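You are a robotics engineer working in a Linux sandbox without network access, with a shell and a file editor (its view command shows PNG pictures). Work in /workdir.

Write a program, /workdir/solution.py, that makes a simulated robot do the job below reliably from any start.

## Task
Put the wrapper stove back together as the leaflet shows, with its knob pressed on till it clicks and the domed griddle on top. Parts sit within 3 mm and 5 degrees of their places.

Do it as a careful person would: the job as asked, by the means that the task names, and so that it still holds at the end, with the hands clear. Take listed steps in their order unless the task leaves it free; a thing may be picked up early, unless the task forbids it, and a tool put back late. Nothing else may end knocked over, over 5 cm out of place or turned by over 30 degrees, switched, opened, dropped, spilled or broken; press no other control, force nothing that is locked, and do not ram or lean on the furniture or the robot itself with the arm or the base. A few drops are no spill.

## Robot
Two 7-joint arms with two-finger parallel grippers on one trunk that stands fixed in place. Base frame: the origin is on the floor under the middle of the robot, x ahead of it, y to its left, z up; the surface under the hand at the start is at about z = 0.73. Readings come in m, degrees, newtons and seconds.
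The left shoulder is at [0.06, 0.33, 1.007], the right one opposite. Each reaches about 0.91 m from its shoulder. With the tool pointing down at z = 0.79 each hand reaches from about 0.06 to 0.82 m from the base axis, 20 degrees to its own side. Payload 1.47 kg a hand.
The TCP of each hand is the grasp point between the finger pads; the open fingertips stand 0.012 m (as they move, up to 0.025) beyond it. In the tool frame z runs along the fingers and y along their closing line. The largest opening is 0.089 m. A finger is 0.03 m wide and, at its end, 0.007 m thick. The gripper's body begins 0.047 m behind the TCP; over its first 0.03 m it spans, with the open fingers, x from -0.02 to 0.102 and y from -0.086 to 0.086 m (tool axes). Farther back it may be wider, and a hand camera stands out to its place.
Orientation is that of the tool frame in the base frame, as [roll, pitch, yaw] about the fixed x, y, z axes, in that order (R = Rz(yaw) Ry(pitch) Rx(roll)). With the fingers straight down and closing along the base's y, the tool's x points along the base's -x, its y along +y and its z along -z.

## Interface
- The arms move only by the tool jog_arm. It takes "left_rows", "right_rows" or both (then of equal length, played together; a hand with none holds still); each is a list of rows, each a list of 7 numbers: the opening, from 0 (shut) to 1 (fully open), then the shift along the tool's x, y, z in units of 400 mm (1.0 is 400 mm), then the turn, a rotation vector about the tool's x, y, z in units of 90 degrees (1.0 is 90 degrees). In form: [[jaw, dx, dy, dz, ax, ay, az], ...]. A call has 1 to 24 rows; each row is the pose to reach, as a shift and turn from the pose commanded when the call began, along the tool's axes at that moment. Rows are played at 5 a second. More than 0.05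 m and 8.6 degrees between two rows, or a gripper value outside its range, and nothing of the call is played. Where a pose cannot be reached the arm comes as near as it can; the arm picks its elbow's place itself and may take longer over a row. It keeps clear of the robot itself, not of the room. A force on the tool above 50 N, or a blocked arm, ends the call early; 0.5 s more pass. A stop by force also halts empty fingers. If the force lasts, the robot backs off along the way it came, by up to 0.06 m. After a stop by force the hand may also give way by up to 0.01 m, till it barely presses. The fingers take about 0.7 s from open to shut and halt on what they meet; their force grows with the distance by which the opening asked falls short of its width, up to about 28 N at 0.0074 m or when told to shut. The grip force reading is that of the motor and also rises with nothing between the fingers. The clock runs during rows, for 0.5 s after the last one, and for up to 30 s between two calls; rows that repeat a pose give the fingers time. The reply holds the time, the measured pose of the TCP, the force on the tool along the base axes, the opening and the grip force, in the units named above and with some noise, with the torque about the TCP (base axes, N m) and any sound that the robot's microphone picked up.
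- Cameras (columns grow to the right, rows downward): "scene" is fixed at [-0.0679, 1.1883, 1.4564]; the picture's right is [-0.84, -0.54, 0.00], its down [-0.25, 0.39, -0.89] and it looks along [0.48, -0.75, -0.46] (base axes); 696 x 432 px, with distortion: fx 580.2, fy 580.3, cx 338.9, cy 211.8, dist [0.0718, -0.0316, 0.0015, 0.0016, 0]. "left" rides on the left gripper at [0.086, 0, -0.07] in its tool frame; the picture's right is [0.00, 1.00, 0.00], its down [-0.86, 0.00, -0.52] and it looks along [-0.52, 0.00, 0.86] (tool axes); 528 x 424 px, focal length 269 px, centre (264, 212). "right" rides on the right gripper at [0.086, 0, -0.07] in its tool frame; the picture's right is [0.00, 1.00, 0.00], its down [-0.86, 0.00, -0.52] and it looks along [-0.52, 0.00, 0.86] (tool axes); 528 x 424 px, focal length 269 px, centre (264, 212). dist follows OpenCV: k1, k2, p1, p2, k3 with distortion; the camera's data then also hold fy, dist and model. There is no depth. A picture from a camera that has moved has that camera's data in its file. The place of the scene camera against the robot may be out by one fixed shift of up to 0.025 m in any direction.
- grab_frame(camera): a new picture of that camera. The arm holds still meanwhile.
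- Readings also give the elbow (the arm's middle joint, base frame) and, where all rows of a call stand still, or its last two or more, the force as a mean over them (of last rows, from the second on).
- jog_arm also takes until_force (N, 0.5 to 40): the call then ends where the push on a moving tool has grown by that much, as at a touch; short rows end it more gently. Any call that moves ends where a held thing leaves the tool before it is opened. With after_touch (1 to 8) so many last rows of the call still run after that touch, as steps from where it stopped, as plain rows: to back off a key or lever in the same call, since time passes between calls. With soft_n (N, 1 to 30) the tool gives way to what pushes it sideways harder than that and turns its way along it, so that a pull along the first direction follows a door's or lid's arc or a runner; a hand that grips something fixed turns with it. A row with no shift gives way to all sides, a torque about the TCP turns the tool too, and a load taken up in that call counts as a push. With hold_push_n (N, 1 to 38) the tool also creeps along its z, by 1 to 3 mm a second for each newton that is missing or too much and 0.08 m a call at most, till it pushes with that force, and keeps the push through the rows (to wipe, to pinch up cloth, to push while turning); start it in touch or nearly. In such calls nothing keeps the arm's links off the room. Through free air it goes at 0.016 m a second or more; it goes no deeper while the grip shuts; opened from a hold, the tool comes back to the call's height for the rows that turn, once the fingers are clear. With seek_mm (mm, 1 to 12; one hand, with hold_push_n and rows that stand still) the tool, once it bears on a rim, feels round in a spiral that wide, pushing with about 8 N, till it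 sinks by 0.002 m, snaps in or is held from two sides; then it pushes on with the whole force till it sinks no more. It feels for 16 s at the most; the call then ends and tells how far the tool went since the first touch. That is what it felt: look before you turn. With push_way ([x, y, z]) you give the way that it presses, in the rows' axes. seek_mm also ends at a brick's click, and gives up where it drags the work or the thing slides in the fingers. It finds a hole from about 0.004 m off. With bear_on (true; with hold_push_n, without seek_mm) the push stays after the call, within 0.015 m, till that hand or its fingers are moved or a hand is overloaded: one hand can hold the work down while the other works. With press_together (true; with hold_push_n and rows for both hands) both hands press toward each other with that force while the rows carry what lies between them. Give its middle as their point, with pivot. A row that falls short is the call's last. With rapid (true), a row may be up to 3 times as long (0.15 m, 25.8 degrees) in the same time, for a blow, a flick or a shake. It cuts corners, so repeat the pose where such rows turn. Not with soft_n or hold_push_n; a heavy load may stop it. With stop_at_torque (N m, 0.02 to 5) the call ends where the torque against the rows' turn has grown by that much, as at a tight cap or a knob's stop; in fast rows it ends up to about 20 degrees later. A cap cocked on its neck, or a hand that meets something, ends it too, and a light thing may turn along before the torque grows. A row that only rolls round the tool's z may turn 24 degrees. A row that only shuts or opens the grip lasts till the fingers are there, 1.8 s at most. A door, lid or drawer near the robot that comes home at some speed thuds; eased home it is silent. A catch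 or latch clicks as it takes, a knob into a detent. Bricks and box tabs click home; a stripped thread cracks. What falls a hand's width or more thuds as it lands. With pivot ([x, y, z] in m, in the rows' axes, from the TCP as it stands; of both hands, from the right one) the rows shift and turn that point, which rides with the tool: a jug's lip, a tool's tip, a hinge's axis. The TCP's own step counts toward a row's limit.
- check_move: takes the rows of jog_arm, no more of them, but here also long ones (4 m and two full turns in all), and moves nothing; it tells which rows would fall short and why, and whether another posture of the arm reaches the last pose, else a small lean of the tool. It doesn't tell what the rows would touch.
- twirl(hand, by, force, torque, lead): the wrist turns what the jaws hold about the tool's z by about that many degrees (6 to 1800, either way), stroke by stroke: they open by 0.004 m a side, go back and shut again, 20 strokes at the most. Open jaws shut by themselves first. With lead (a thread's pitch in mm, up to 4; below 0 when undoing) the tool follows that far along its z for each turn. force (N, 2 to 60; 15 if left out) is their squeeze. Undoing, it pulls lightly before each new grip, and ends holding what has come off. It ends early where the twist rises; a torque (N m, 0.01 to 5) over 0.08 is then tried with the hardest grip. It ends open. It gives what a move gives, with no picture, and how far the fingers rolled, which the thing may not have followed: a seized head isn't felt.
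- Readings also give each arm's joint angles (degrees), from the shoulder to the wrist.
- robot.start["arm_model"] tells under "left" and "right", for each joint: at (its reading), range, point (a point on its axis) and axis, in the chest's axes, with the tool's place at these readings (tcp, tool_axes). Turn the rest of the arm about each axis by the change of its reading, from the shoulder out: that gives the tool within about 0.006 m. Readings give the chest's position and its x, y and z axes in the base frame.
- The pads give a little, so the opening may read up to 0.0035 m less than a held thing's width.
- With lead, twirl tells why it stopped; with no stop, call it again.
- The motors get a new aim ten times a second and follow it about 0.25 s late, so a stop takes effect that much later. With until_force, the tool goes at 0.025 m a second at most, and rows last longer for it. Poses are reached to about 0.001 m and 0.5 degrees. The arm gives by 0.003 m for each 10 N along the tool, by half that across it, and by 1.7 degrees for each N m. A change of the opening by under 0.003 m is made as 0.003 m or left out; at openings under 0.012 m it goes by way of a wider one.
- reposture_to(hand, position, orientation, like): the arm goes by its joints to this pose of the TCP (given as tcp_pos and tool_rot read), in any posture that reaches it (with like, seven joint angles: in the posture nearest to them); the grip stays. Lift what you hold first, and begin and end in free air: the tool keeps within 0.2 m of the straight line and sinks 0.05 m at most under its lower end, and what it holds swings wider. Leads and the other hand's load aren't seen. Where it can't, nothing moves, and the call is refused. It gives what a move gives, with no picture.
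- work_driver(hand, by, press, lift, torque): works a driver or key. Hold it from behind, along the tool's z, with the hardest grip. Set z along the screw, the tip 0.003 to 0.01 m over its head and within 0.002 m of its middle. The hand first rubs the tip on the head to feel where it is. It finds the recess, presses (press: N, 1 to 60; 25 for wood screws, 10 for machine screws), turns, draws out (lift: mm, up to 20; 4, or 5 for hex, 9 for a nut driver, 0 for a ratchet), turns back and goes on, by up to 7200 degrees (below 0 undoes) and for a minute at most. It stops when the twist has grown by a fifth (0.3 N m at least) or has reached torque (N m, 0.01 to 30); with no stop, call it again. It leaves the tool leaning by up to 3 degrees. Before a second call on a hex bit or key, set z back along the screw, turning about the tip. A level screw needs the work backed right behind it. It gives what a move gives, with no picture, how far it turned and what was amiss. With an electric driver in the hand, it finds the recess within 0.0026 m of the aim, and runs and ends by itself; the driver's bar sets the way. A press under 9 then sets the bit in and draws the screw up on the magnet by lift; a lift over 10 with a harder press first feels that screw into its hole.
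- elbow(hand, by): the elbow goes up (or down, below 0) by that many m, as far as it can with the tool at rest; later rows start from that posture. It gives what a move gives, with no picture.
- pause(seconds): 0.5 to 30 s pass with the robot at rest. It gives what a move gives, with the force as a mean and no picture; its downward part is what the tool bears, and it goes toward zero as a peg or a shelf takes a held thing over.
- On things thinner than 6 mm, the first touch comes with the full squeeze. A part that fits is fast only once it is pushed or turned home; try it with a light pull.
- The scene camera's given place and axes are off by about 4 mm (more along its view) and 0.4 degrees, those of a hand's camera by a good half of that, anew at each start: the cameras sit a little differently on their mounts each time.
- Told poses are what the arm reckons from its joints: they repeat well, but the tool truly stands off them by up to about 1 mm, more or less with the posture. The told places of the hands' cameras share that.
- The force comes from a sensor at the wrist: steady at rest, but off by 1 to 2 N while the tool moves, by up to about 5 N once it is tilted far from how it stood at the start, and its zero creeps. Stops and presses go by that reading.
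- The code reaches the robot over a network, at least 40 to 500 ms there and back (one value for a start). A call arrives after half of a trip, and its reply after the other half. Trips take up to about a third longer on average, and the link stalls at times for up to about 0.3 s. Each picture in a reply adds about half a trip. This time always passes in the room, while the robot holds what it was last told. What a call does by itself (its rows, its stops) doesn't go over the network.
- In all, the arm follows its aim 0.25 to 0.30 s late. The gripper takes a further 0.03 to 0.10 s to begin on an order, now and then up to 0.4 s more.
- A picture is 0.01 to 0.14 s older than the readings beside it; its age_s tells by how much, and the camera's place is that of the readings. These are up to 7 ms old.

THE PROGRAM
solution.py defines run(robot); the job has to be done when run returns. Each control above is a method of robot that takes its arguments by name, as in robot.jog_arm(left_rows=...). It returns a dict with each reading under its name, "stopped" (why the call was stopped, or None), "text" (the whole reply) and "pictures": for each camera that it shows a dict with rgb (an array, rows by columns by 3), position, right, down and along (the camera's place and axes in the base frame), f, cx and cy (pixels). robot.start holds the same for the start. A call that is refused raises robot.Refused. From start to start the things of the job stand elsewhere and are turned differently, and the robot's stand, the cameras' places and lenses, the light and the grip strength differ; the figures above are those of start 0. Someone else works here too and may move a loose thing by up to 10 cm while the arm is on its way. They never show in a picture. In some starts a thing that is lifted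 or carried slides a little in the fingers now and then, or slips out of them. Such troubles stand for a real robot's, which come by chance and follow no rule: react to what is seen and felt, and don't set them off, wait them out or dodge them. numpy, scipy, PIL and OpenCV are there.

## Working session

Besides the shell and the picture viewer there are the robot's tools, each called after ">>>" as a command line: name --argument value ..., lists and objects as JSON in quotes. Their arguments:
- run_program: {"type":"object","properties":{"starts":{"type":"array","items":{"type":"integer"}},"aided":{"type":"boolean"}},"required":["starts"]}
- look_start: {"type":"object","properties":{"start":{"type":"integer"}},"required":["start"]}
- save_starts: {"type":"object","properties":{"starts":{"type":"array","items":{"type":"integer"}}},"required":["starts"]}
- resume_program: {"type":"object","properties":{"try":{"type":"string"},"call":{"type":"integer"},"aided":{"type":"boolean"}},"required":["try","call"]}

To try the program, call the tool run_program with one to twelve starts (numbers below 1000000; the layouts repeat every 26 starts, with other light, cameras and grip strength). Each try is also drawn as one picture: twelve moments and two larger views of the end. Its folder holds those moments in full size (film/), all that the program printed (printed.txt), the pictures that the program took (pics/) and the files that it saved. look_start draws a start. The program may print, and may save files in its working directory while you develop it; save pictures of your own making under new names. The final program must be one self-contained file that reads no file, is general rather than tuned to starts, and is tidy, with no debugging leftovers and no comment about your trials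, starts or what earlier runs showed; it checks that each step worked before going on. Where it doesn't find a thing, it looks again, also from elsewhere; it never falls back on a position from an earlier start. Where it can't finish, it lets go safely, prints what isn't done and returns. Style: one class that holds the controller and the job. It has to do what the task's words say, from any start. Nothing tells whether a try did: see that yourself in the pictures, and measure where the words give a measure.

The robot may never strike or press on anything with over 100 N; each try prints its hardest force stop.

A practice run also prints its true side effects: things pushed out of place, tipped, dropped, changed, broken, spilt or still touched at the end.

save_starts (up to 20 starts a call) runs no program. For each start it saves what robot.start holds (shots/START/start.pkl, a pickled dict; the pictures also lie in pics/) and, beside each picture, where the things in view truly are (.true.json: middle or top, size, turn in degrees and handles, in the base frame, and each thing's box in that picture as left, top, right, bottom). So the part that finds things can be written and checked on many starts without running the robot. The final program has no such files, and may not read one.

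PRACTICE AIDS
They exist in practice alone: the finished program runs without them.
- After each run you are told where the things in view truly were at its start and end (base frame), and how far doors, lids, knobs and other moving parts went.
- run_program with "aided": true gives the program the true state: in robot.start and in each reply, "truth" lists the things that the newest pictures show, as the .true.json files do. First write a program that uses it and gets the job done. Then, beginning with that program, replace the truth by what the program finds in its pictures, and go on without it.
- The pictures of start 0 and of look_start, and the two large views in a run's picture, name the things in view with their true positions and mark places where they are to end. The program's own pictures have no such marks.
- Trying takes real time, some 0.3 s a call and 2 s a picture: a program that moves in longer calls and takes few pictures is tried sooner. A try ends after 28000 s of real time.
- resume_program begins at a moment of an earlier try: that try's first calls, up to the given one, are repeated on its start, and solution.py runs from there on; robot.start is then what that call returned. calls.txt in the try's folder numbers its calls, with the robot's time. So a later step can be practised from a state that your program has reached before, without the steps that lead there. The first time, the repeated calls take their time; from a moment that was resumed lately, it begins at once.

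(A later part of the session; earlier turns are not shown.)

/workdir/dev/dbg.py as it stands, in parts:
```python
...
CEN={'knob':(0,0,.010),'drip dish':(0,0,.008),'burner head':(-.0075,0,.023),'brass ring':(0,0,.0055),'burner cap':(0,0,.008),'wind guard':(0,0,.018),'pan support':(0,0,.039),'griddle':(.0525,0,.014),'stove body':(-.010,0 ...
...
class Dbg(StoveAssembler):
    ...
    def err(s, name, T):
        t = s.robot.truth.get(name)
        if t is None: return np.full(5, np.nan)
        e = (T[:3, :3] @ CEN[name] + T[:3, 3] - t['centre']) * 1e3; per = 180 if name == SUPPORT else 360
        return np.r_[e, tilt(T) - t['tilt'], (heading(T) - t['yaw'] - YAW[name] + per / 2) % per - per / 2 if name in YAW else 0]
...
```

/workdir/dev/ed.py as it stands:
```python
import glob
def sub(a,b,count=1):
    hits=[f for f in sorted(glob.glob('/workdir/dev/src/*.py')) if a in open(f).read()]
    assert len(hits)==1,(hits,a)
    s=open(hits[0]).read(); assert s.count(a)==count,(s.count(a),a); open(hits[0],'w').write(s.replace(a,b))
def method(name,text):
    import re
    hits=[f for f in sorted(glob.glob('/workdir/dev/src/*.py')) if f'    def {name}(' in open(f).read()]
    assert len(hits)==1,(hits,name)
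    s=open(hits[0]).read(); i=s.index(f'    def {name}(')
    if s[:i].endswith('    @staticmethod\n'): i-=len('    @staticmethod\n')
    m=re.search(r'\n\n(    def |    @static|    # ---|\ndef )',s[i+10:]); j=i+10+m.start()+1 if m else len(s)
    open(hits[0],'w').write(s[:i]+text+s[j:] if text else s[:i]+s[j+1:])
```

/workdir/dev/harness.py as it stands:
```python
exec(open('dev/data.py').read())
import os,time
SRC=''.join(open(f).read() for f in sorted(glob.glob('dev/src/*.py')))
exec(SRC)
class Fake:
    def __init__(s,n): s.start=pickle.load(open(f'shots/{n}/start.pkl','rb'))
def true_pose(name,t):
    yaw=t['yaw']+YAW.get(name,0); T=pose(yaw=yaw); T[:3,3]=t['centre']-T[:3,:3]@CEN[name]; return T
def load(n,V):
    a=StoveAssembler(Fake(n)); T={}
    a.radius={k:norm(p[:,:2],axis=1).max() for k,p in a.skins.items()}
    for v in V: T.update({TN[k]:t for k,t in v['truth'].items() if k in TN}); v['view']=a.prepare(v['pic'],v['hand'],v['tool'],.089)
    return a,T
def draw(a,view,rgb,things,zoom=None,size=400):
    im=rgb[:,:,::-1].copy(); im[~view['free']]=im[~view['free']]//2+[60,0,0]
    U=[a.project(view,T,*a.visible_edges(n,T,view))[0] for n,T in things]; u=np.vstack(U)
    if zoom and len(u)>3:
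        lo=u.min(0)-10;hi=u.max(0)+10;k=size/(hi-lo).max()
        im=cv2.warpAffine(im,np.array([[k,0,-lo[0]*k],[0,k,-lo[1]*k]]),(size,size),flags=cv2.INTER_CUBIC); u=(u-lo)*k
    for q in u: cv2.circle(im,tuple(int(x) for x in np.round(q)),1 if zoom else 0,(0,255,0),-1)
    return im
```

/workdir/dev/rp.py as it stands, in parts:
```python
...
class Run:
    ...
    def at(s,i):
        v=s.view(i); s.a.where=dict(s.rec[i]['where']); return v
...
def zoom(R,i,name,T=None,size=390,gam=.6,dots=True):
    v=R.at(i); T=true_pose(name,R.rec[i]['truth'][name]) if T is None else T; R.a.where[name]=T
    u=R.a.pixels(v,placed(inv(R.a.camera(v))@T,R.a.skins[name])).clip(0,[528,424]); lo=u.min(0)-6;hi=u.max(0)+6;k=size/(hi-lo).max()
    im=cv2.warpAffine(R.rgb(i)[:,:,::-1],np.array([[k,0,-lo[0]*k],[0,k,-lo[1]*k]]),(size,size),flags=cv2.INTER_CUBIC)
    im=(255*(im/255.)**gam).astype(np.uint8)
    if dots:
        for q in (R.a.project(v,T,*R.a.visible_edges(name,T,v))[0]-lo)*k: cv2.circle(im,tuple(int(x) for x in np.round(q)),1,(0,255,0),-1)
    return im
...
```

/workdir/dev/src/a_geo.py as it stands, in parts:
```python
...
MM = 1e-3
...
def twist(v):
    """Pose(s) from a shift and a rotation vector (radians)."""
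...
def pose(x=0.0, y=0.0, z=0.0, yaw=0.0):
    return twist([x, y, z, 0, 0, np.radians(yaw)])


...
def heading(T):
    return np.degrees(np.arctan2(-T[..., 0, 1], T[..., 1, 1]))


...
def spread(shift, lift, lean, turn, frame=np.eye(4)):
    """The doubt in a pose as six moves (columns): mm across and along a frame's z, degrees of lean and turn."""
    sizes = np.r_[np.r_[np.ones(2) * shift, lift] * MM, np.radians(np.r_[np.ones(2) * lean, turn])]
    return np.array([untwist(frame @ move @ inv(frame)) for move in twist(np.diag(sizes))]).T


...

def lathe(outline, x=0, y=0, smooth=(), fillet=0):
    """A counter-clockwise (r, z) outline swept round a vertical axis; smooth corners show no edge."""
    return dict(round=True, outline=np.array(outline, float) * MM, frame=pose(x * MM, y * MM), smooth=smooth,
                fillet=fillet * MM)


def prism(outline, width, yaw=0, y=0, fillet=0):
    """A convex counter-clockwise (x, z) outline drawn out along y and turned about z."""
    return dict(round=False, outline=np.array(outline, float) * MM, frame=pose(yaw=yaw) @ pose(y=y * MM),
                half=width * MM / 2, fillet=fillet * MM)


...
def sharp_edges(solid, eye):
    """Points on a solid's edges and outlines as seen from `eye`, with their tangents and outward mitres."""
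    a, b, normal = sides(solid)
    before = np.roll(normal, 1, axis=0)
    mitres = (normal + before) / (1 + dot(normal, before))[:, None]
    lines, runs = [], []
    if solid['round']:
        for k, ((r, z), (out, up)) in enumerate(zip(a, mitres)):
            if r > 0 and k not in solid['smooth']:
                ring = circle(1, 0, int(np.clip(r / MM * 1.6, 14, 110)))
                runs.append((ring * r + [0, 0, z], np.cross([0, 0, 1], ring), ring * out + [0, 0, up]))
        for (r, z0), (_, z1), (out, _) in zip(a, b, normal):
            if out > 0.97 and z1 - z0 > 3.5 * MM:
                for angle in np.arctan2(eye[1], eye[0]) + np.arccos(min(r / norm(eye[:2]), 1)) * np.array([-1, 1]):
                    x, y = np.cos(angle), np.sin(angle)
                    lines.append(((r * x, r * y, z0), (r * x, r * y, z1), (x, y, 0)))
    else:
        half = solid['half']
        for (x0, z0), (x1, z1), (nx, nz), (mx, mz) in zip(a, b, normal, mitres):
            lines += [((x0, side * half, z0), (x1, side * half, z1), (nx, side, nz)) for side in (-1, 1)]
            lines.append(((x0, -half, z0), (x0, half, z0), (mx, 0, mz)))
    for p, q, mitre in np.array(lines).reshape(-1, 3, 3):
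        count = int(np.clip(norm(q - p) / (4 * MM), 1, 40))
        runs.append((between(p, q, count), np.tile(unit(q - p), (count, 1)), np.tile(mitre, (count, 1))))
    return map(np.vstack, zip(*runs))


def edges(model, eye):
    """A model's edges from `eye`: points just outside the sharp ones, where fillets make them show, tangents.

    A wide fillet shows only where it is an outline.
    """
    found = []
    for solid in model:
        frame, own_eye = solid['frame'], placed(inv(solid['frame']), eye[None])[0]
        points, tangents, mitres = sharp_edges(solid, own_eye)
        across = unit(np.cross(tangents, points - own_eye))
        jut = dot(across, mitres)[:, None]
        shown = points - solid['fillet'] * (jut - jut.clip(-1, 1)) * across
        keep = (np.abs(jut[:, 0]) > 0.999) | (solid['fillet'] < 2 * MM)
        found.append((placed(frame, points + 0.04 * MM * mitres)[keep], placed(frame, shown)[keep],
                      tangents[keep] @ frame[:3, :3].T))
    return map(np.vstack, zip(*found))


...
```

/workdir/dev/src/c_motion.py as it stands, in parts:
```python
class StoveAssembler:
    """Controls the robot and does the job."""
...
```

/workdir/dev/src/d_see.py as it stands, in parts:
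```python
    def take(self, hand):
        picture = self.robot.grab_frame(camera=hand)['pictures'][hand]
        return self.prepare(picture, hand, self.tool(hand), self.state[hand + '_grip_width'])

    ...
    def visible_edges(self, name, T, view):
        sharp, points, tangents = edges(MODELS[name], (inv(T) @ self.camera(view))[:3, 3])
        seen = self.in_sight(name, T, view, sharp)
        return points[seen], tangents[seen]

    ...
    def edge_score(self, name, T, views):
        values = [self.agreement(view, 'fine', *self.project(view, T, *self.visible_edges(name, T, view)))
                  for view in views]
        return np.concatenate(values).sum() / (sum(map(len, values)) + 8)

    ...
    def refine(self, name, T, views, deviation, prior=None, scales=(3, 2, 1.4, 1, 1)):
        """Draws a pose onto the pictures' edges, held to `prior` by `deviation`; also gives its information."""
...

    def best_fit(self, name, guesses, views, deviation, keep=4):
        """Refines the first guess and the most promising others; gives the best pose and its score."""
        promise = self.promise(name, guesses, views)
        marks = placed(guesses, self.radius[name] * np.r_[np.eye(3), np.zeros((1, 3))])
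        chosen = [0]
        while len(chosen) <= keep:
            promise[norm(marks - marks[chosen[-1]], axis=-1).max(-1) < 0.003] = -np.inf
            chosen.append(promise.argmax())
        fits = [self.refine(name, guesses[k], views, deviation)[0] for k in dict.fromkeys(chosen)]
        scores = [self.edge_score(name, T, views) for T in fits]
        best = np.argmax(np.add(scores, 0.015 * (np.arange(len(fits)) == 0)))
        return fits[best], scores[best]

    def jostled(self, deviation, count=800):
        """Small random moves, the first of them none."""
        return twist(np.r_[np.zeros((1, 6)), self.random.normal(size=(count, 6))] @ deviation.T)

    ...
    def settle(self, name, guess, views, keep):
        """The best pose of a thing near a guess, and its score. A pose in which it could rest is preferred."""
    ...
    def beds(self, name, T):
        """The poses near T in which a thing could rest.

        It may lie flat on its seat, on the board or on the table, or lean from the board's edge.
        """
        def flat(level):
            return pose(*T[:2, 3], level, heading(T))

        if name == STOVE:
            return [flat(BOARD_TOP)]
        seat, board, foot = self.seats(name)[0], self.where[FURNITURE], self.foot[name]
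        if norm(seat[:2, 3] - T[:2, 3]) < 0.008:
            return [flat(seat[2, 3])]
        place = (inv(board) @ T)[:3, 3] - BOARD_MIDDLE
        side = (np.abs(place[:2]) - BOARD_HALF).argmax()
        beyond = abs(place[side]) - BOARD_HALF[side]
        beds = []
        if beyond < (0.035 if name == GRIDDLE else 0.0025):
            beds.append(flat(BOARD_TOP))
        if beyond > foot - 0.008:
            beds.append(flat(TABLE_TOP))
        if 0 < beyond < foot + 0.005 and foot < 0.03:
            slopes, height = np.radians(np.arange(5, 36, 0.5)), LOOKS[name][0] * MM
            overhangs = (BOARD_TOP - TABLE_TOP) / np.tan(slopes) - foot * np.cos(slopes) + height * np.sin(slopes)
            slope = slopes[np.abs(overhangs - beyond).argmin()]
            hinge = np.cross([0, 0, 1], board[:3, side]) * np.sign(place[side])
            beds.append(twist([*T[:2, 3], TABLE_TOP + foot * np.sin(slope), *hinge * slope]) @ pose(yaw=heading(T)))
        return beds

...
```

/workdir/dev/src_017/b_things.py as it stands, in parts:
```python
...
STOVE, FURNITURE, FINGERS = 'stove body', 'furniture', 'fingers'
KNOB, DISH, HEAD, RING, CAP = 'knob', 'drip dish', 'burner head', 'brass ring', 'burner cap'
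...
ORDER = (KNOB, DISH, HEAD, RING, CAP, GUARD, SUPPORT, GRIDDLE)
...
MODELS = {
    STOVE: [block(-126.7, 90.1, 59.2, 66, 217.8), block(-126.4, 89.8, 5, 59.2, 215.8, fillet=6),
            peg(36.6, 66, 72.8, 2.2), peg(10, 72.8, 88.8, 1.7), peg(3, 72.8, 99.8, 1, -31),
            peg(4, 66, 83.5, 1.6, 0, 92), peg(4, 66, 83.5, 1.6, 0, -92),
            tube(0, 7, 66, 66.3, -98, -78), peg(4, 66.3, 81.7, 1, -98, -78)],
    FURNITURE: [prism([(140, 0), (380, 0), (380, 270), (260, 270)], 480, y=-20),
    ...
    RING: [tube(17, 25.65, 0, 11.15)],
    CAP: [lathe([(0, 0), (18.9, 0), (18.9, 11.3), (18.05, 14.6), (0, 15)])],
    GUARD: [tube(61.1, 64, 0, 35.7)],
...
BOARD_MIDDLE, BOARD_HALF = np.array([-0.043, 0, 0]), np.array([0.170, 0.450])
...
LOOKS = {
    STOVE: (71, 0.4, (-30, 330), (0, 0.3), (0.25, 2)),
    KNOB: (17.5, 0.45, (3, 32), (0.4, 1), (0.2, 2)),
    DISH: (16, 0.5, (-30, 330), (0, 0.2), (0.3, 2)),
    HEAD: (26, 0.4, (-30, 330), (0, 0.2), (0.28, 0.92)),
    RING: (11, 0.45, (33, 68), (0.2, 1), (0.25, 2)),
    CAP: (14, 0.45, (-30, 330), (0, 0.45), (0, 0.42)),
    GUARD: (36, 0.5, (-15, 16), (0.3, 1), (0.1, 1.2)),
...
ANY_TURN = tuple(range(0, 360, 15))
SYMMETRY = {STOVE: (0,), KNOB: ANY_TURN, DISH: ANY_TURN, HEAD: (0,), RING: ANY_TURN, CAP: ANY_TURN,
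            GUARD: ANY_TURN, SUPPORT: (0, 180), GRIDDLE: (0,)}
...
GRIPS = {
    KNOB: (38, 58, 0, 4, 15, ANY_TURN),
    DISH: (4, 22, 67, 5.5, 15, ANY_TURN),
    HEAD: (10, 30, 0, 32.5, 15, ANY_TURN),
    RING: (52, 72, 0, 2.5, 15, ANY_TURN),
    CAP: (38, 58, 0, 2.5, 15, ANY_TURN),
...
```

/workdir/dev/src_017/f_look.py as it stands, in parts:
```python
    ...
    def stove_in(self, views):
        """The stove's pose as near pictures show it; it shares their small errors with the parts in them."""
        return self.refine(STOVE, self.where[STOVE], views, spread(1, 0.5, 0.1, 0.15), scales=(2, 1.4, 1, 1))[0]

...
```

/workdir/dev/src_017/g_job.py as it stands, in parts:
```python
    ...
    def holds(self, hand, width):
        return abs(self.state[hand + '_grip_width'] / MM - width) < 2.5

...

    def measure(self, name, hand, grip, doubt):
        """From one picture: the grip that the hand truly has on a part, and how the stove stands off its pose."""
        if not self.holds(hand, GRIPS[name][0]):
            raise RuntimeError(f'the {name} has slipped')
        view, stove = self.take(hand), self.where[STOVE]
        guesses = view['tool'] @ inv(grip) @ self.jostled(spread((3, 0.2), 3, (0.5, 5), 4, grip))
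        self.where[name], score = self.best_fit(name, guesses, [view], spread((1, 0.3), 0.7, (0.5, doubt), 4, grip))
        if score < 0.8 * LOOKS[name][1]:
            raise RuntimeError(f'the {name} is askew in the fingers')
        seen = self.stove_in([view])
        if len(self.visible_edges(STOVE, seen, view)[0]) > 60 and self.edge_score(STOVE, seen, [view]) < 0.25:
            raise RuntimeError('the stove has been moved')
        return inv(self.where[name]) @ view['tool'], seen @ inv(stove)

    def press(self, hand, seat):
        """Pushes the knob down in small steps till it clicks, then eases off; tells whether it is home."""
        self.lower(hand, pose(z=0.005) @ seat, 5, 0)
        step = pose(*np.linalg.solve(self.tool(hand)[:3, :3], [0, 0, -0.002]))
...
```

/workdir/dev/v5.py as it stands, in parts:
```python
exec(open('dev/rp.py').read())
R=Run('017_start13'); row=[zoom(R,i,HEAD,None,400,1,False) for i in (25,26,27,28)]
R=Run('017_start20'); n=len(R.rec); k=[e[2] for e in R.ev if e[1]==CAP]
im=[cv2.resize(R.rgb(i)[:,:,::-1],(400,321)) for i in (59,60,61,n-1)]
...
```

```bash
cd /workdir && cat >> dev/rp.py <<'E'
def lean_pose(a,name,t):
    T=true_pose(name,t)
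    if t['tilt']<3: return T
    board=a.where[FURNITURE]; place=(inv(board)@pose(*t['centre']))[:3,3]-BOARD_MIDDLE; side=(np.abs(place[:2])-BOARD_HALF).argmax()
    hinge=np.cross([0,0,1],board[:3,side])*np.sign(place[side]); T=twist([0,0,0,*hinge*np.radians(t['tilt'])])@pose(yaw=heading(T)); T[:3,3]=t['centre']-T[:3,:3]@CEN[name]; return T
E
cat > /tmp/t.py <<'E'
exec(open('dev/rp.py').read())
rows=[]
for d,ids in (('017_start20',(33,34,39,40,42)),('017_start8',(33,34,35,39,40))):
    R=Run(d); a=R.a; r1=[];r2=[]
    for i in ids:
        v=R.at(i); t=R.rec[i]['truth'][CAP]; T=lean_pose(a,CAP,t)
        T2,_=a.refine(CAP,T,[v],spread(3,.3,.1,.01))
        print(d,i,t['centre'],t['tilt'],f'{a.edge_score(CAP,T2,[v]):.2f}',err(CAP,T2,t))
        r1.append(zoom(R,i,CAP,T2,260,.45,False)); r2.append(zoom(R,i,CAP,T2,260,.45))
    rows+=[np.hstack(r1),np.hstack(r2)]
cv2.imwrite('/tmp/v.png',np.vstack(rows))
E
timeout 500 python3 /tmp/t.py
```

```text
017_start20 33 [0.471, -0.329, 0.745] 25 0.73 [-0.2  1.  -0.  -0.   0. ]
017_start20 34 [0.471, -0.329, 0.745] 25 0.71 [-0.3  1.  -0.1 -0.   0. ]
017_start20 39 [0.472, -0.328, 0.746] 25 0.70 [-1.   0.5 -0.4  0.   0. ]
017_start20 40 [0.472, -0.328, 0.746] 25 0.70 [-0.7  0.3 -0.3  0.   0. ]
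017_start20 42 [0.472, -0.328, 0.746] 25 0.64 [-0.8  0.6 -0.4  0.   0. ]
017_start8 33 [0.421, -0.107, 0.745] 24 0.71 [-0.5  0.2 -0.1 -0.   0. ]
017_start8 34 [0.421, -0.107, 0.745] 24 0.69 [-0.6 -0.4 -0.2 -0.   0. ]
017_start8 35 [0.421, -0.107, 0.745] 24 0.74 [-0.8 -1.4 -0.2 -0.   0. ]
017_start8 39 [0.421, -0.109, 0.745] 24 0.85 [-0.6 -0.8 -0.1 -0.   0. ]
017_start8 40 [0.421, -0.109, 0.745] 24 0.70 [-0.7 -1.  -0.2 -0.   0. ]
```

View /tmp/v.png

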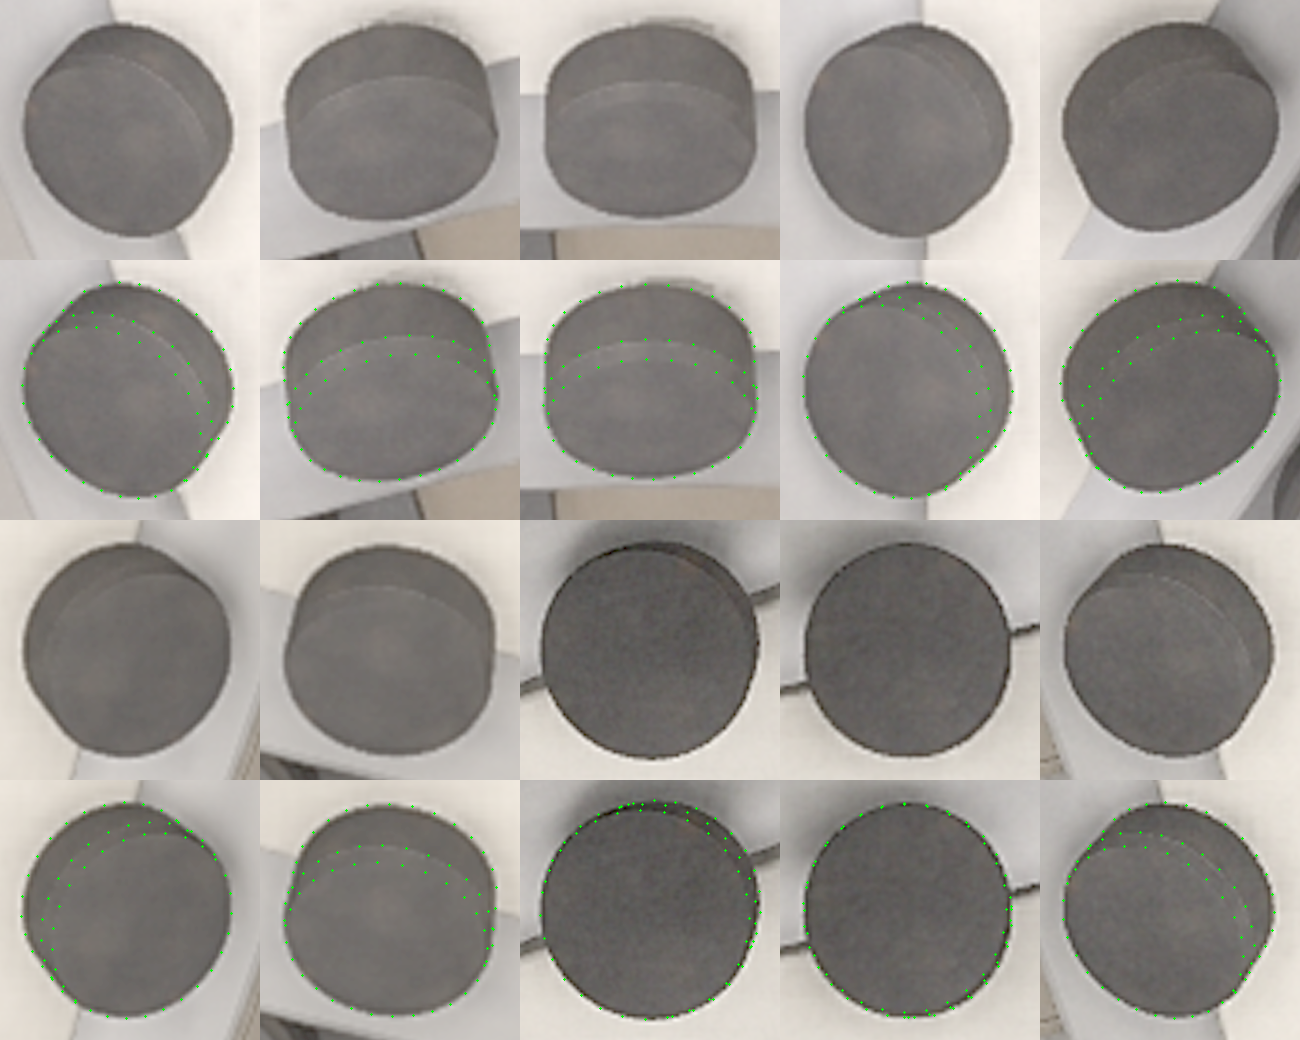

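```bash
cd /workdir && cat > /tmp/e.py <<'E'
import sys; sys.path.insert(0,'dev')
from ed import *
sub('''def lathe(outline, x=0, y=0, smooth=(), fillet=0):
    """A counter-clockwise (r, z) outline swept round a vertical axis; smooth corners show no edge."""
    return dict(round=True, outline=np.array(outline, float) * MM, frame=pose(x * MM, y * MM), smooth=smooth,
                fillet=fillet * MM)
''','''def lathe(outline, x=0, y=0, smooth=(), fillet=0, faint=False):
    """A counter-clockwise (r, z) outline swept round a vertical axis; smooth corners show no edge."""
    return dict(round=True, outline=np.array(outline, float) * MM, frame=pose(x * MM, y * MM), smooth=smooth,
                fillet=fillet * MM, faint=faint)
''')
sub("half=width * MM / 2, fillet=fillet * MM)","half=width * MM / 2, fillet=fillet * MM, faint=fillet > 2)")
sub("A wide fillet shows only where it is an outline.","The edges of a faint solid show only where they are its outline.")
sub("keep = (np.abs(jut[:, 0]) > 0.999) | (solid['fillet'] < 2 * MM)","keep = (np.abs(jut[:, 0]) > 0.999) | (not solid['faint'])")
sub("(18.05, 14.6), (0, 15)])]","(18.05, 14.6), (0, 15)], faint=True)]")
E
python3 /tmp/e.py && cat > /tmp/t.py <<'E'
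exec(open('dev/rp.py').read())
name=CAP
for d in ('017_start20','017_start8','016_start20','016_start8','017_start1','017_start7','016_start11','015_start0'):
    R=Run(d); a=R.a; n=0
    for e in R.ev:
        if e[0] not in('see','held') or e[1]!=name: continue
        t=R.rec[e[2]]['truth'].get(name)
        if t is None: continue
        n+=1
        if n>11: break
        if e[0]=='held':
            view=R.at(e[2]); grip=e[4]; guesses = view['tool'] @ inv(grip) @ a.jostled(spread((3, 0.2), 3, (0.5, 5), 4, grip))
            T, sc = a.best_fit(name, guesses, [view], spread((1, 0.3), 0.7, (0.5, 3), 4, grip)); print(d,e[2],'HELD',t['tilt'],err(name,T,t),f'{sc:.2f}'); continue
        ids=e[6] or [e[2]]; V=[R.view(i) for i in ids]; R.at(e[2])
        T,sc=a.settle(name,e[4],V,3); print(d,e[2],len(V),t['tilt'],err(name,T,t),f'{sc:.2f}')
E
timeout 500 python3 /tmp/t.py | sed 's/  */ /g'
```

```text
017_start20 33 1 25 [ 0.5 1.3 1. -25. 0. ] 0.69
017_start20 34 1 25 [ 2.5 0.7 1. -25. 0. ] 0.71
017_start20 35 1 25 [-0.4 1. 0.1 -0.5 0. ] 0.79
017_start20 36 2 25 [-0.2 0.9 0.1 -1.5 0. ] 0.88
017_start20 37 3 25 [-0.3 1. 0.4 -1. 0. ] 0.91
017_start20 38 HELD 24 [ 0.1 0.6 1.8 -13. 0. ] 0.37
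017_start20 39 1 25 [-1.1 0.5 -0.8 -0. 0. ] 0.80
017_start20 40 2 25 [-0.8 0.3 -0.7 2. 0. ] 0.88
017_start20 42 3 25 [-0.8 0.5 -0.4 -0.5 0. ] 0.91
017_start20 43 HELD 26 [ 6.1 0.7 1.8 -22.5 0. ] 0.27
017_start20 44 1 26 [ 1.1 0.4 -0. -26. 0. ] 0.71
017_start8 33 1 24 [-0.5 0.1 0.2 0.5 0. ] 0.79
017_start8 34 2 24 [ 0.5 -0.2 1. -24. 0. ] 0.86
017_start8 35 3 24 [ 0.3 -0.5 1.1 -24. 0. ] 0.74
017_start8 36 HELD 4 [ 0.5 -0.8 -0.8 -0.4 0. ] 0.67
017_start8 37 HELD 1 [ 0.1 -0.7 -0.4 0.9 0. ] 0.63
017_start8 38 HELD 3 [ 0.2 -1.2 -1.4 -2.6 0. ] 0.63
017_start8 39 1 24 [-0.7 -0.9 -0.2 1.5 0. ] 0.75
017_start8 40 2 24 [-0.7 -0.8 0.1 0. 0. ] 0.86
017_start8 42 3 24 [-0.7 -0.6 0.4 0.5 0. ] 0.89
017_start8 43 HELD 6 [-2. -3.2 -3.4 -5.3 0. ] 0.64
017_start8 44 HELD 0 [-1.8 -2.9 -2.2 3.5 0. ] 0.70
016_start20 93 1 24 [ 1.5 0.6 1. -24. 0. ] 0.72
016_start20 94 2 24 [ 0.5 0.9 0.9 -24. 0. ] 0.68
016_start20 95 3 24 [ 1.3 1.1 0.8 -24. 0. ] 0.61
016_start20 96 HELD 44 [ 2.9 2.7 1.5 -41. 0. ] 0.47
016_start20 97 1 23 [ 2.8 2.6 1. -23. 0. ] 0.66
016_start20 98 2 23 [-0.1 1.5 -0.5 -2. 0. ] 0.86
016_start20 99 3 23 [ 1.2 1.4 0.7 -23. 0. ] 0.65
016_start20 100 HELD 45 [ 3.6 2.1 -2.4 -37.5 0. ] 0.37
016_start20 101 1 21 [ 2.5 0.6 2. -21. 0. ] 0.64
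016_start20 102 1 21 [ 0. 0.5 -2.5 5. 0. ] 0.79
016_start20 103 1 21 [-69.5 132.4 -1.8 38.3 0. ] 0.44
016_start8 42 1 24 [-0.4 -0. 0. 0. 0. ] 0.80
016_start8 43 2 24 [ 0.2 -0.2 1. -24. 0. ] 0.80
016_start8 44 3 24 [-0.3 -0.1 0.4 0. 0. ] 0.90
016_start8 45 1 24 [ 0.8 -0.1 1. -24. 0. ] 0.74
016_start8 46 2 24 [ 0.4 -0.2 0.9 -24. 0. ] 0.83
016_start8 47 3 24 [-0.4 -0.5 -0.7 11.5 0. ] 0.80
016_start8 48 HELD 4 [-0.2 -0.6 -0.8 0. 0. ] 0.60
016_start8 49 1 0 [-0.4 -0.9 -0.2 0. 0. ] 0.71
016_start8 50 2 0 [-0.6 -1.2 -0. 0. 0. ] 0.88
017_start1 34 1 0 [-0.5 0. 0. 0. 0. ] 0.80
017_start1 35 2 0 [-0.5 0.2 0.2 0. 0. ] 0.88
017_start1 36 3 0 [-0.4 0.3 0.3 0. 0. ] 0.91
017_start1 37 HELD 1 [-0.3 0.1 -0.7 -0.8 0. ] 0.61
017_start1 38 HELD 1 [-0.4 0.3 0.2 -0.8 0. ] 0.68
017_start1 39 1 0 [-0.7 0.2 -0.1 0. 0. ] 0.81
017_start1 40 2 0 [-0.6 -0.1 -0.1 0. 0. ] 0.88
017_start7 34 1 0 [-0.1 -0.9 0.1 0. 0. ] 0.79
017_start7 35 2 0 [-0.2 -0.6 0.2 0. 0. ] 0.87
017_start7 36 3 0 [-0.1 -0.5 0.4 0. 0. ] 0.90
017_start7 37 HELD 0 [-0.3 -0.6 -0.7 2.5 0. ] 0.64
017_start7 38 HELD 1 [-0.8 -0.9 0.2 -0.5 0. ] 0.63
017_start7 39 HELD 1 [-0.2 0.1 0.1 -0.5 0. ] 0.58
017_start7 40 HELD 1 [ 0.2 -0.5 0.2 -0.7 0. ] 0.59
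017_start7 41 1 0 [ 0.2 -0.8 -0.2 0. 0. ] 0.71
017_start7 42 2 0 [ 0.3 -1. -0. 0. 0. ] 0.83
016_start11 37 1 0 [ 0.1 -0.4 0.1 0. 0. ] 0.80
016_start11 38 2 0 [-0. -0.2 0.3 0. 0. ] 0.89
016_start11 39 3 0 [-0.1 -0.1 0.4 0. 0. ] 0.92
016_start11 40 HELD 0 [-0.1 -0.3 0.1 1.3 0. ] 0.61
016_start11 41 HELD 1 [0.4 0.7 2.6 3.7 0. ] 0.62
016_start11 42 HELD 1 [ 0.1 -0.4 0.7 0.6 0. ] 0.64
016_start11 43 HELD 1 [-1.4 -0.9 -1.7 9.2 0. ] 0.65
016_start11 44 HELD 1 [-2.1 -1.2 -2.2 9.5 0. ] 0.66
016_start11 45 1 0 [-0.4 0.3 -0.1 0. 0. ] 0.81
016_start11 46 2 0 [-0.4 0.5 -0. 0. 0. ] 0.89
015_start0 41 1 0 [-1. -1.1 0. 0. 0. ] 0.80
015_start0 42 2 0 [-1. -0.8 0.1 0. 0. ] 0.88
015_start0 43 3 0 [-0.8 -0.9 -0.1 0. 0. ] 0.91
015_start0 44 HELD 18 [ 2.4 8.4 4.4 -16. 0. ] 0.43
015_start0 45 HELD 20 [ 0.6 0.3 -4.9 -13. 0. ] 0.37
015_start0 46 1 0 [-0.8 -0.9 0. 0. 0. ] 0.80
015_start0 47 2 0 [-0.7 -0.5 0.2 0. 0. ] 0.88
015_start0 48 3 0 [-0.6 -0.9 0.1 0. 0. ] 0.91
015_start0 49 HELD 3 [ 0.1 -1.3 -0.3 -2.7 0. ] 0.67
015_start0 50 HELD 2 [-0.7 -1. -0.8 -1.7 0. ] 0.70
015_start0 51 HELD 3 [-1.1 -1.6 -1.7 3.1 0. ] 0.69
```

```bash
cd /workdir && cat > /tmp/e.py <<'E'
import sys; sys.path.insert(0,'dev')
from ed import *
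sub("CAP: (14, 0.45,","CAP: (7.5, 0.45,")
sub("if 0 < beyond < foot + 0.005 and foot < 0.03:","if -0.0025 < beyond < foot + 0.005 and foot < 0.03:")
E
python3 /tmp/e.py && cat > /tmp/t.py <<'E'
exec(open('dev/rp.py').read())
name=CAP
orig=StoveAssembler.edge_offsets
def eo(s,name,T,view,scale):
    MODELS[CAP][0]['faint']=VAR=='A'
    try: return orig(s,name,T,view,scale)
    finally: MODELS[CAP][0]['faint']=True
StoveAssembler.edge_offsets=eo
for d in ('017_start20','017_start8','016_start20','016_start8','017_start1','017_start7','016_start11','015_start0'):
    R=Run(d); a=R.a; n=0
    for e in R.ev:
        if e[0] not in('see','held') or e[1]!=name: continue
        t=R.rec[e[2]]['truth'].get(name)
        if t is None: continue
        n+=1
        if n>11: break
        out=[];bad=False
        for VAR in 'AB':
          if e[0]=='held':
            view=R.at(e[2]); grip=e[4]; guesses = view['tool'] @ inv(grip) @ a.jostled(spread((3, 0.2), 3, (0.5, 5), 4, grip))
            T, sc = a.best_fit(name, guesses, [view], spread((1, 0.3), 0.7, (0.5, 3), 4, grip)); V=[];bad=True
          else:
            ids=e[6] or [e[2]]; V=[R.view(i) for i in ids]; R.at(e[2])
            T,sc=a.settle(name,e[4],V,3)
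          x=err(name,T,t); bad|=abs(x[:3]).max()>1.5 or abs(x[3])>3; out.append(f'{x[:4]} {sc:.2f}')
        if bad: print(d,e[2],e[0],len(V),t['tilt'],*out)
E
timeout 550 python3 /tmp/t.py | sed 's/  */ /g'
```

```text
017_start20 38 held 0 24 [ -2.7 1.9 3.7 -10.4] 0.39 [ -2.1 1.5 4.1 -11.4] 0.37
017_start20 43 held 0 26 [ 9. -0.4 4. -21.1] 0.32 [ -3.1 2.2 -1.2 -17.9] 0.32
017_start8 36 held 0 4 [ 0.5 -0.8 -0.8 -0.4] 0.67 [ 0.5 -0.8 -0.8 -0.4] 0.67
017_start8 37 held 0 1 [ 1.8 -2. -3.6 4.6] 0.64 [-0.6 -0.4 0.8 2.9] 0.64
017_start8 38 held 0 3 [-0.9 -0.7 0.4 0.3] 0.68 [ 0.4 -1. -1.6 -1.6] 0.68
017_start8 43 held 0 6 [-2. -2.9 -3.1 -5.8] 0.64 [-0.1 -0.1 1.2 1.4] 0.68
017_start8 44 held 0 0 [-1.5 -2.5 -1.7 3. ] 0.66 [-1.4 -2.6 -1.7 2.7] 0.66
016_start20 96 held 0 44 [ 3.7 3.2 2.5 -41.3] 0.48 [ 3.8 2.8 2. -40.8] 0.46
016_start20 98 see 2 23 [-0.1 1.5 -0.5 -2. ] 0.86 [-0.2 1.5 -0.5 -0.5] 0.87
016_start20 99 see 3 23 [-0.2 1.6 -0.4 1. ] 0.88 [-0.1 1.5 -0.4 1.5] 0.87
016_start20 100 held 0 45 [ 5.6 2.7 5.2 -42.5] 0.42 [ 2.3 2.7 -5.3 -40.8] 0.41
016_start20 101 see 1 21 [-0.5 1.7 -0. 0.5] 0.76 [-0.4 1.7 0. 1. ] 0.73
016_start20 103 see 1 21 [-72.4 130.4 -5.4 38.2] 0.57 [-72.5 142.2 -6. -21. ] 0.11
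016_start8 48 held 0 4 [ 1.2 -0.8 -1.7 -1.9] 0.64 [ 0.8 -1.1 -1.5 -1.6] 0.62
017_start1 37 held 0 1 [-1.2 0.9 -2.5 3.4] 0.64 [-0.8 0.6 -2.1 3.8] 0.67
017_start1 38 held 0 1 [-0.9 0.9 -1.2 3.3] 0.70 [-0.9 0.8 -0.9 1.6] 0.69
017_start7 37 held 0 0 [ 0.2 -0.8 0. 0.8] 0.59 [-0.5 -0.5 -0.7 1.6] 0.64
017_start7 38 held 0 1 [-0.8 -0.9 0.2 -0.5] 0.63 [-0.8 -0.9 0.2 -0.5] 0.63
017_start7 39 held 0 1 [-0.2 0.1 0.1 -0.5] 0.58 [-0.2 0.1 0.1 -0.5] 0.58
017_start7 40 held 0 1 [ 0.2 -0.5 0.2 -0.7] 0.59 [ 0.2 -0.5 0.2 -0.7] 0.59
016_start11 40 held 0 0 [-0.5 -0.5 -0.8 4.3] 0.63 [-0.5 -0.3 -0.9 7. ] 0.67
016_start11 41 held 0 1 [-0.3 0.2 0.1 5. ] 0.66 [-0.8 -0.1 -0.1 1.2] 0.62
016_start11 42 held 0 1 [ 0. -0.5 0.6 0.8] 0.66 [ 0.3 -0.2 0.8 -0.5] 0.64
016_start11 43 held 0 1 [-0.4 -0.4 -0. 5.6] 0.67 [-1.1 -0.8 -1.2 8.1] 0.67
016_start11 44 held 0 1 [-0.3 0. 1.8 0.1] 0.63 [-0.7 -0.4 1. 0.2] 0.66
015_start0 44 held 0 18 [-0.5 -2.7 -4.5 -6.1] 0.60 [-0.4 -1.8 -4.6 -9.6] 0.44
015_start0 45 held 0 20 [ 0.8 2.9 -0.1 -13.6] 0.29 [ 1.6 6.2 3.6 -15.2] 0.38
015_start0 49 held 0 3 [-1. -2.7 -2.8 1.4] 0.66 [-0.1 -1.5 -0.8 -2.5] 0.69
015_start0 50 held 0 2 [-1. -1.1 -1.7 1.9] 0.69 [-0.9 -1. -1.1 -1.5] 0.68
015_start0 51 held 0 3 [-0.9 -1.7 -1.1 -1.7] 0.64 [-0.4 -1.2 -0.2 -2.6] 0.68
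```

```bash
cd /workdir && cat > /tmp/t.py <<'E'
exec(open('dev/rp.py').read())
rows=[];r1=[];r2=[]
for d,ids in (('017_start8',(37,44)),('016_start11',(40,43)),('017_start1',(37,))):
    R=Run(d); a=R.a
    for i in ids:
        v=R.at(i); t=R.rec[i]['truth'][CAP]; T=true_pose(CAP,t)
        T2,_=a.refine(CAP,T,[v],spread(1,.3,.1,.01))
        print(d,i,t['centre'],t['tilt'],f'{a.edge_score(CAP,T2,[v]):.2f}',err(CAP,T2,t))
        r1.append(zoom(R,i,CAP,T2,280,.5,False)); r2.append(zoom(R,i,CAP,T2,280,.5))
cv2.imwrite('/tmp/v.png',np.vstack([np.hstack(r1),np.hstack(r2)]))
E
timeout 500 python3 /tmp/t.py
```

```text
017_start8 37 [0.637, -0.013, 0.878] 1 0.56 [-0.3 -0.5 -0.1 -1.   0. ]
017_start8 44 [0.638, -0.013, 0.877] 0 0.60 [-0.5 -0.8  0.2  0.   0. ]
016_start11 40 [0.688, -0.013, 0.878] 0 0.64 [-0.2 -0.3  0.1  0.   0. ]
016_start11 43 [0.691, -0.011, 0.88] 1 0.66 [-0.7 -0.5  0.2 -1.   0. ]
017_start1 37 [0.688, -0.113, 0.877] 1 0.60 [ 0.1 -0.1 -0.1 -1.   0. ]
```

View /tmp/v.png

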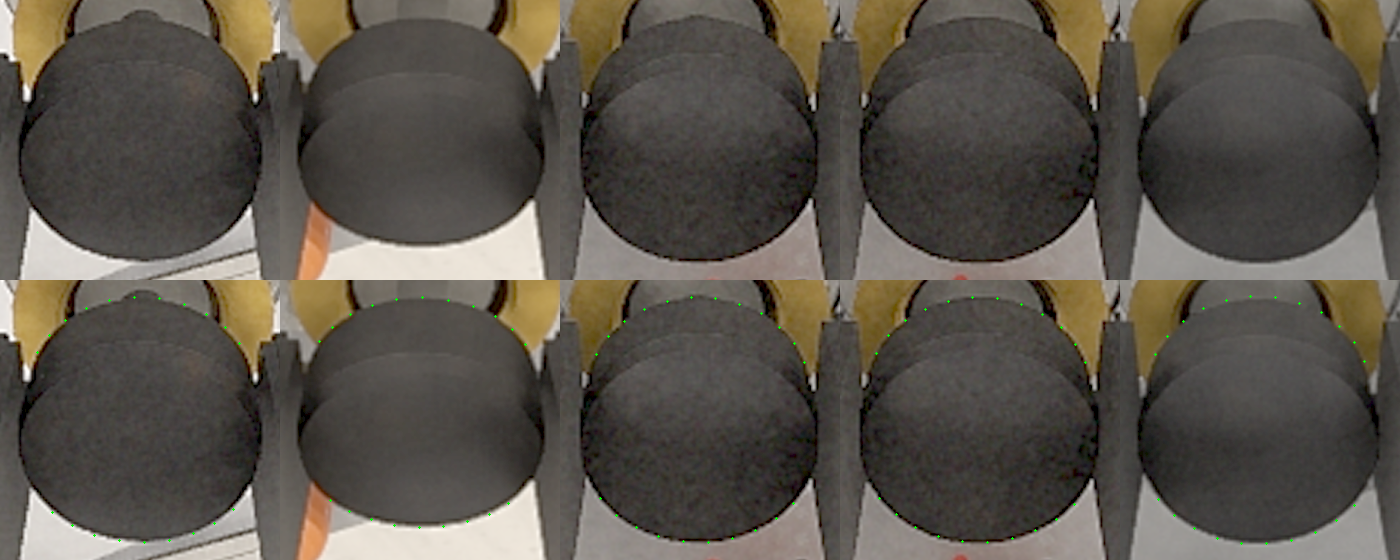

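```bash
cd /workdir && cat > /tmp/e.py <<'E'
import sys; sys.path.insert(0,'dev')
from ed import *
sub("int(np.clip(r / MM * 1.6, 14, 110))","int(np.clip(r / MM * (4 if solid['faint'] else 1.6), 14, 110))")
sub("def best_fit(self, name, guesses, views, deviation, keep=4):","def best_fit(self, name, guesses, views, deviation, keep=4, trust=0.015):")
sub("np.add(scores, 0.015 * (np.arange(len(fits)) == 0))","np.add(scores, trust * (np.arange(len(fits)) == 0))")
sub('''"""Refines the first guess and the most promising others; gives the best pose and its score."""''','''"""The best pose and its score, from the first guess, which leads by `trust`, and the most promising others."""''')
method('measure','''    def measure(self, name, hand, grip, doubt):
        """From one picture: the grip that the hand truly has on a part, and how the stove stands off its pose."""
        if not self.holds(hand, GRIPS[name][0]):
            raise RuntimeError(f'the {name} has slipped')
        view, stove = self.take(hand), self.where[STOVE]
        guesses = view['tool'] @ inv(grip) @ self.jostled(spread((3, 0.2), 3, (0.5, 5), 4, grip))
        T, score = self.best_fit(name, guesses, [view], spread((1, 0.3), 0.7, (0.5, doubt), 4, grip), trust=0.06)
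        if SYMMETRY[name] is ANY_TURN:
            T = T @ pose(yaw=heading(inv(T) @ view['tool']) - heading(grip))
        self.where[name] = T
        if score < 0.8 * LOOKS[name][1]:
            raise RuntimeError(f'the {name} is askew in the fingers')
        seen = self.stove_in([view])
        if len(self.visible_edges(STOVE, seen, view)[0]) > 60 and self.edge_score(STOVE, seen, [view]) < 0.25:
            raise RuntimeError('the stove has been moved')
        return inv(T) @ view['tool'], seen @ inv(stove)
''')
E
python3 /tmp/e.py && cat > dev/t10.py <<'E'
exec(open('dev/rp.py').read())
names=[ORDER[int(c)] for c in sys.argv[1]]; rows={}
for d in sys.argv[2:]:
    R=Run(d); a=R.a; last=None
    for e in R.ev:
        if e[0]!='held' or e[1] not in names: last=None; continue
        name=e[1]; t=R.rec[e[2]]['truth'].get(name)
        if t is None: continue
        view=R.at(e[2]); grip=e[4] if last is None else last; a.take=lambda h:view; a.holds=lambda *x:True
        try: g,sh=a.measure(name,view['hand'],grip,float(os.environ.get('D',1))); last=g
        except RuntimeError as x: print(d,e[2],x,t['tilt']); continue
        T=a.where[name]; x=err(name,T,t); S=R.rec[e[2]]['truth'].get(STOVE); y=err(STOVE,sh@a.where[STOVE],S) if S else np.zeros(5); x[:3]-=y[:3]
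        sc=a.edge_score(name,T,[view]); rows.setdefault(name,[]).append([*x,sc])
        if abs(x[:3]).max()>1.5 or abs(x[3:]).max()>2.5: print(d,e[2],name,t['tilt'],x,f'{sc:.2f}')
np.set_printoptions(precision=2)
for n in rows: x=np.array(rows[n]); print(n,len(x),'med',np.median(x,0),'mad',np.median(abs(x[:,:5]),0),'min',x[:,5].min())
E
timeout 550 python3 dev/t10.py 01234567 017_start{1,7,8,13,20} 016_start{1,8,11,20} 015_start0 | sed 's/  */ /g'
```

```text
017_start7 38 burner cap 1 [-2. 0.3 -1.6 2.8 0. ] 0.68
017_start8 36 burner cap 4 [ 0.2 0.2 -0.2 -2.6 0. ] 0.75
017_start8 38 burner cap 3 [ 1.4 -0.9 -3.7 5.4 0. ] 0.80
017_start8 43 burner cap 6 [-1.2 -1.7 -2.5 -3.7 0. ] 0.79
017_start8 44 burner cap 0 [-1.3 -1.4 -1.8 2.9 0. ] 0.80
017_start20 38 the burner cap is askew in the fingers 24
017_start20 43 burner cap 26 [ 8.2 -0.2 4.2 -24.3 0. ] 0.36
017_start20 50 burner cap 26 [ -4.2 2.7 -0.2 -16. 0. ] 0.46
017_start20 55 burner cap 29 [ 9.1 -2.4 -0.4 -27.7 0. ] 0.35
016_start8 28 the burner head is askew in the fingers 41
016_start8 33 burner head 2 [-7.4 -8.1 0.7 -0.8 95.6] 0.64
016_start11 56 pan support 1 [ 0.1 0.3 0.5 -0.3 -89.7] 0.70
016_start11 70 griddle 5 [-0.7 -0.5 1.5 0. 0.8] 0.68
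016_start11 76 griddle 4 [-1.4 -0.9 1.7 0.1 -0.2] 0.70
016_start11 77 griddle 3 [-0.9 -0.3 1.6 0.4 -0. ] 0.71
016_start11 79 griddle 6 [-1.3 -0.7 1.5 0.2 0.5] 0.70
016_start20 96 burner cap 44 [ 4.5 1.7 3.2 -40.5 0. ] 0.49
016_start20 100 burner cap 45 [ 3. -0.1 -6.1 -41.5 0. ] 0.46
015_start0 44 burner cap 18 [ -0.6 -0.2 -4.9 -13.2 0. ] 0.49
015_start0 45 burner cap 20 [-0.1 -0. -2.5 -5.7 0. ] 0.59
015_start0 59 burner cap 6 [-2.3 -0.1 -2.7 -2.7 0. ] 0.75
015_start0 60 burner cap 6 [-0.7 -0.6 -2.1 -3.1 0. ] 0.75
015_start0 61 burner cap 6 [ 0.1 0.3 -1.4 -2.7 0. ] 0.74
015_start0 65 burner cap 13 [-1.4 -0.6 -1.7 -3.8 0. ] 0.77
knob 11 med [-0.4 0.3 -0.25 0.17 0. 0.64] mad [0.58 0.51 0.29 0.26 0. ] min 0.5362901049730776
drip dish 12 med [ 0.2 -0.15 0.45 -0.29 0. 0.83] mad [0.29 0.42 0.45 0.29 0. ] min 0.7989629679814708
burner head 52 med [-0.05 0.07 0.05 -0.02 0.31 0.74] mad [0.23 0.27 0.17 0.24 0.38] min 0.5601904149165085
brass ring 10 med [-0.15 0.06 -0.66 0.16 0. 0.77] mad [0.21 0.17 0.66 0.28 0. ] min 0.6960220623637053
burner cap 36 med [-0.15 -0.06 -0.55 -0.95 0. 0.75] mad [0.64 0.35 0.63 1.98 0. ] min 0.3519652824145876
wind guard 8 med [ 0.39 -0.06 -0.66 0.28 0. 0.87] mad [0.5 0.4 0.66 0.43 0. ] min 0.7969245635014872
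pan support 37 med [-0.65 -0.07 0.27 0.11 0.03 0.8 ] mad [0.65 0.24 0.32 0.26 0.14] min 0.7002755688747162
griddle 25 med [-0.54 0.02 1.1 0.31 0.08 0.7 ] mad [0.54 0.42 1.1 0.45 0.22] min 0.6760018768136564
```

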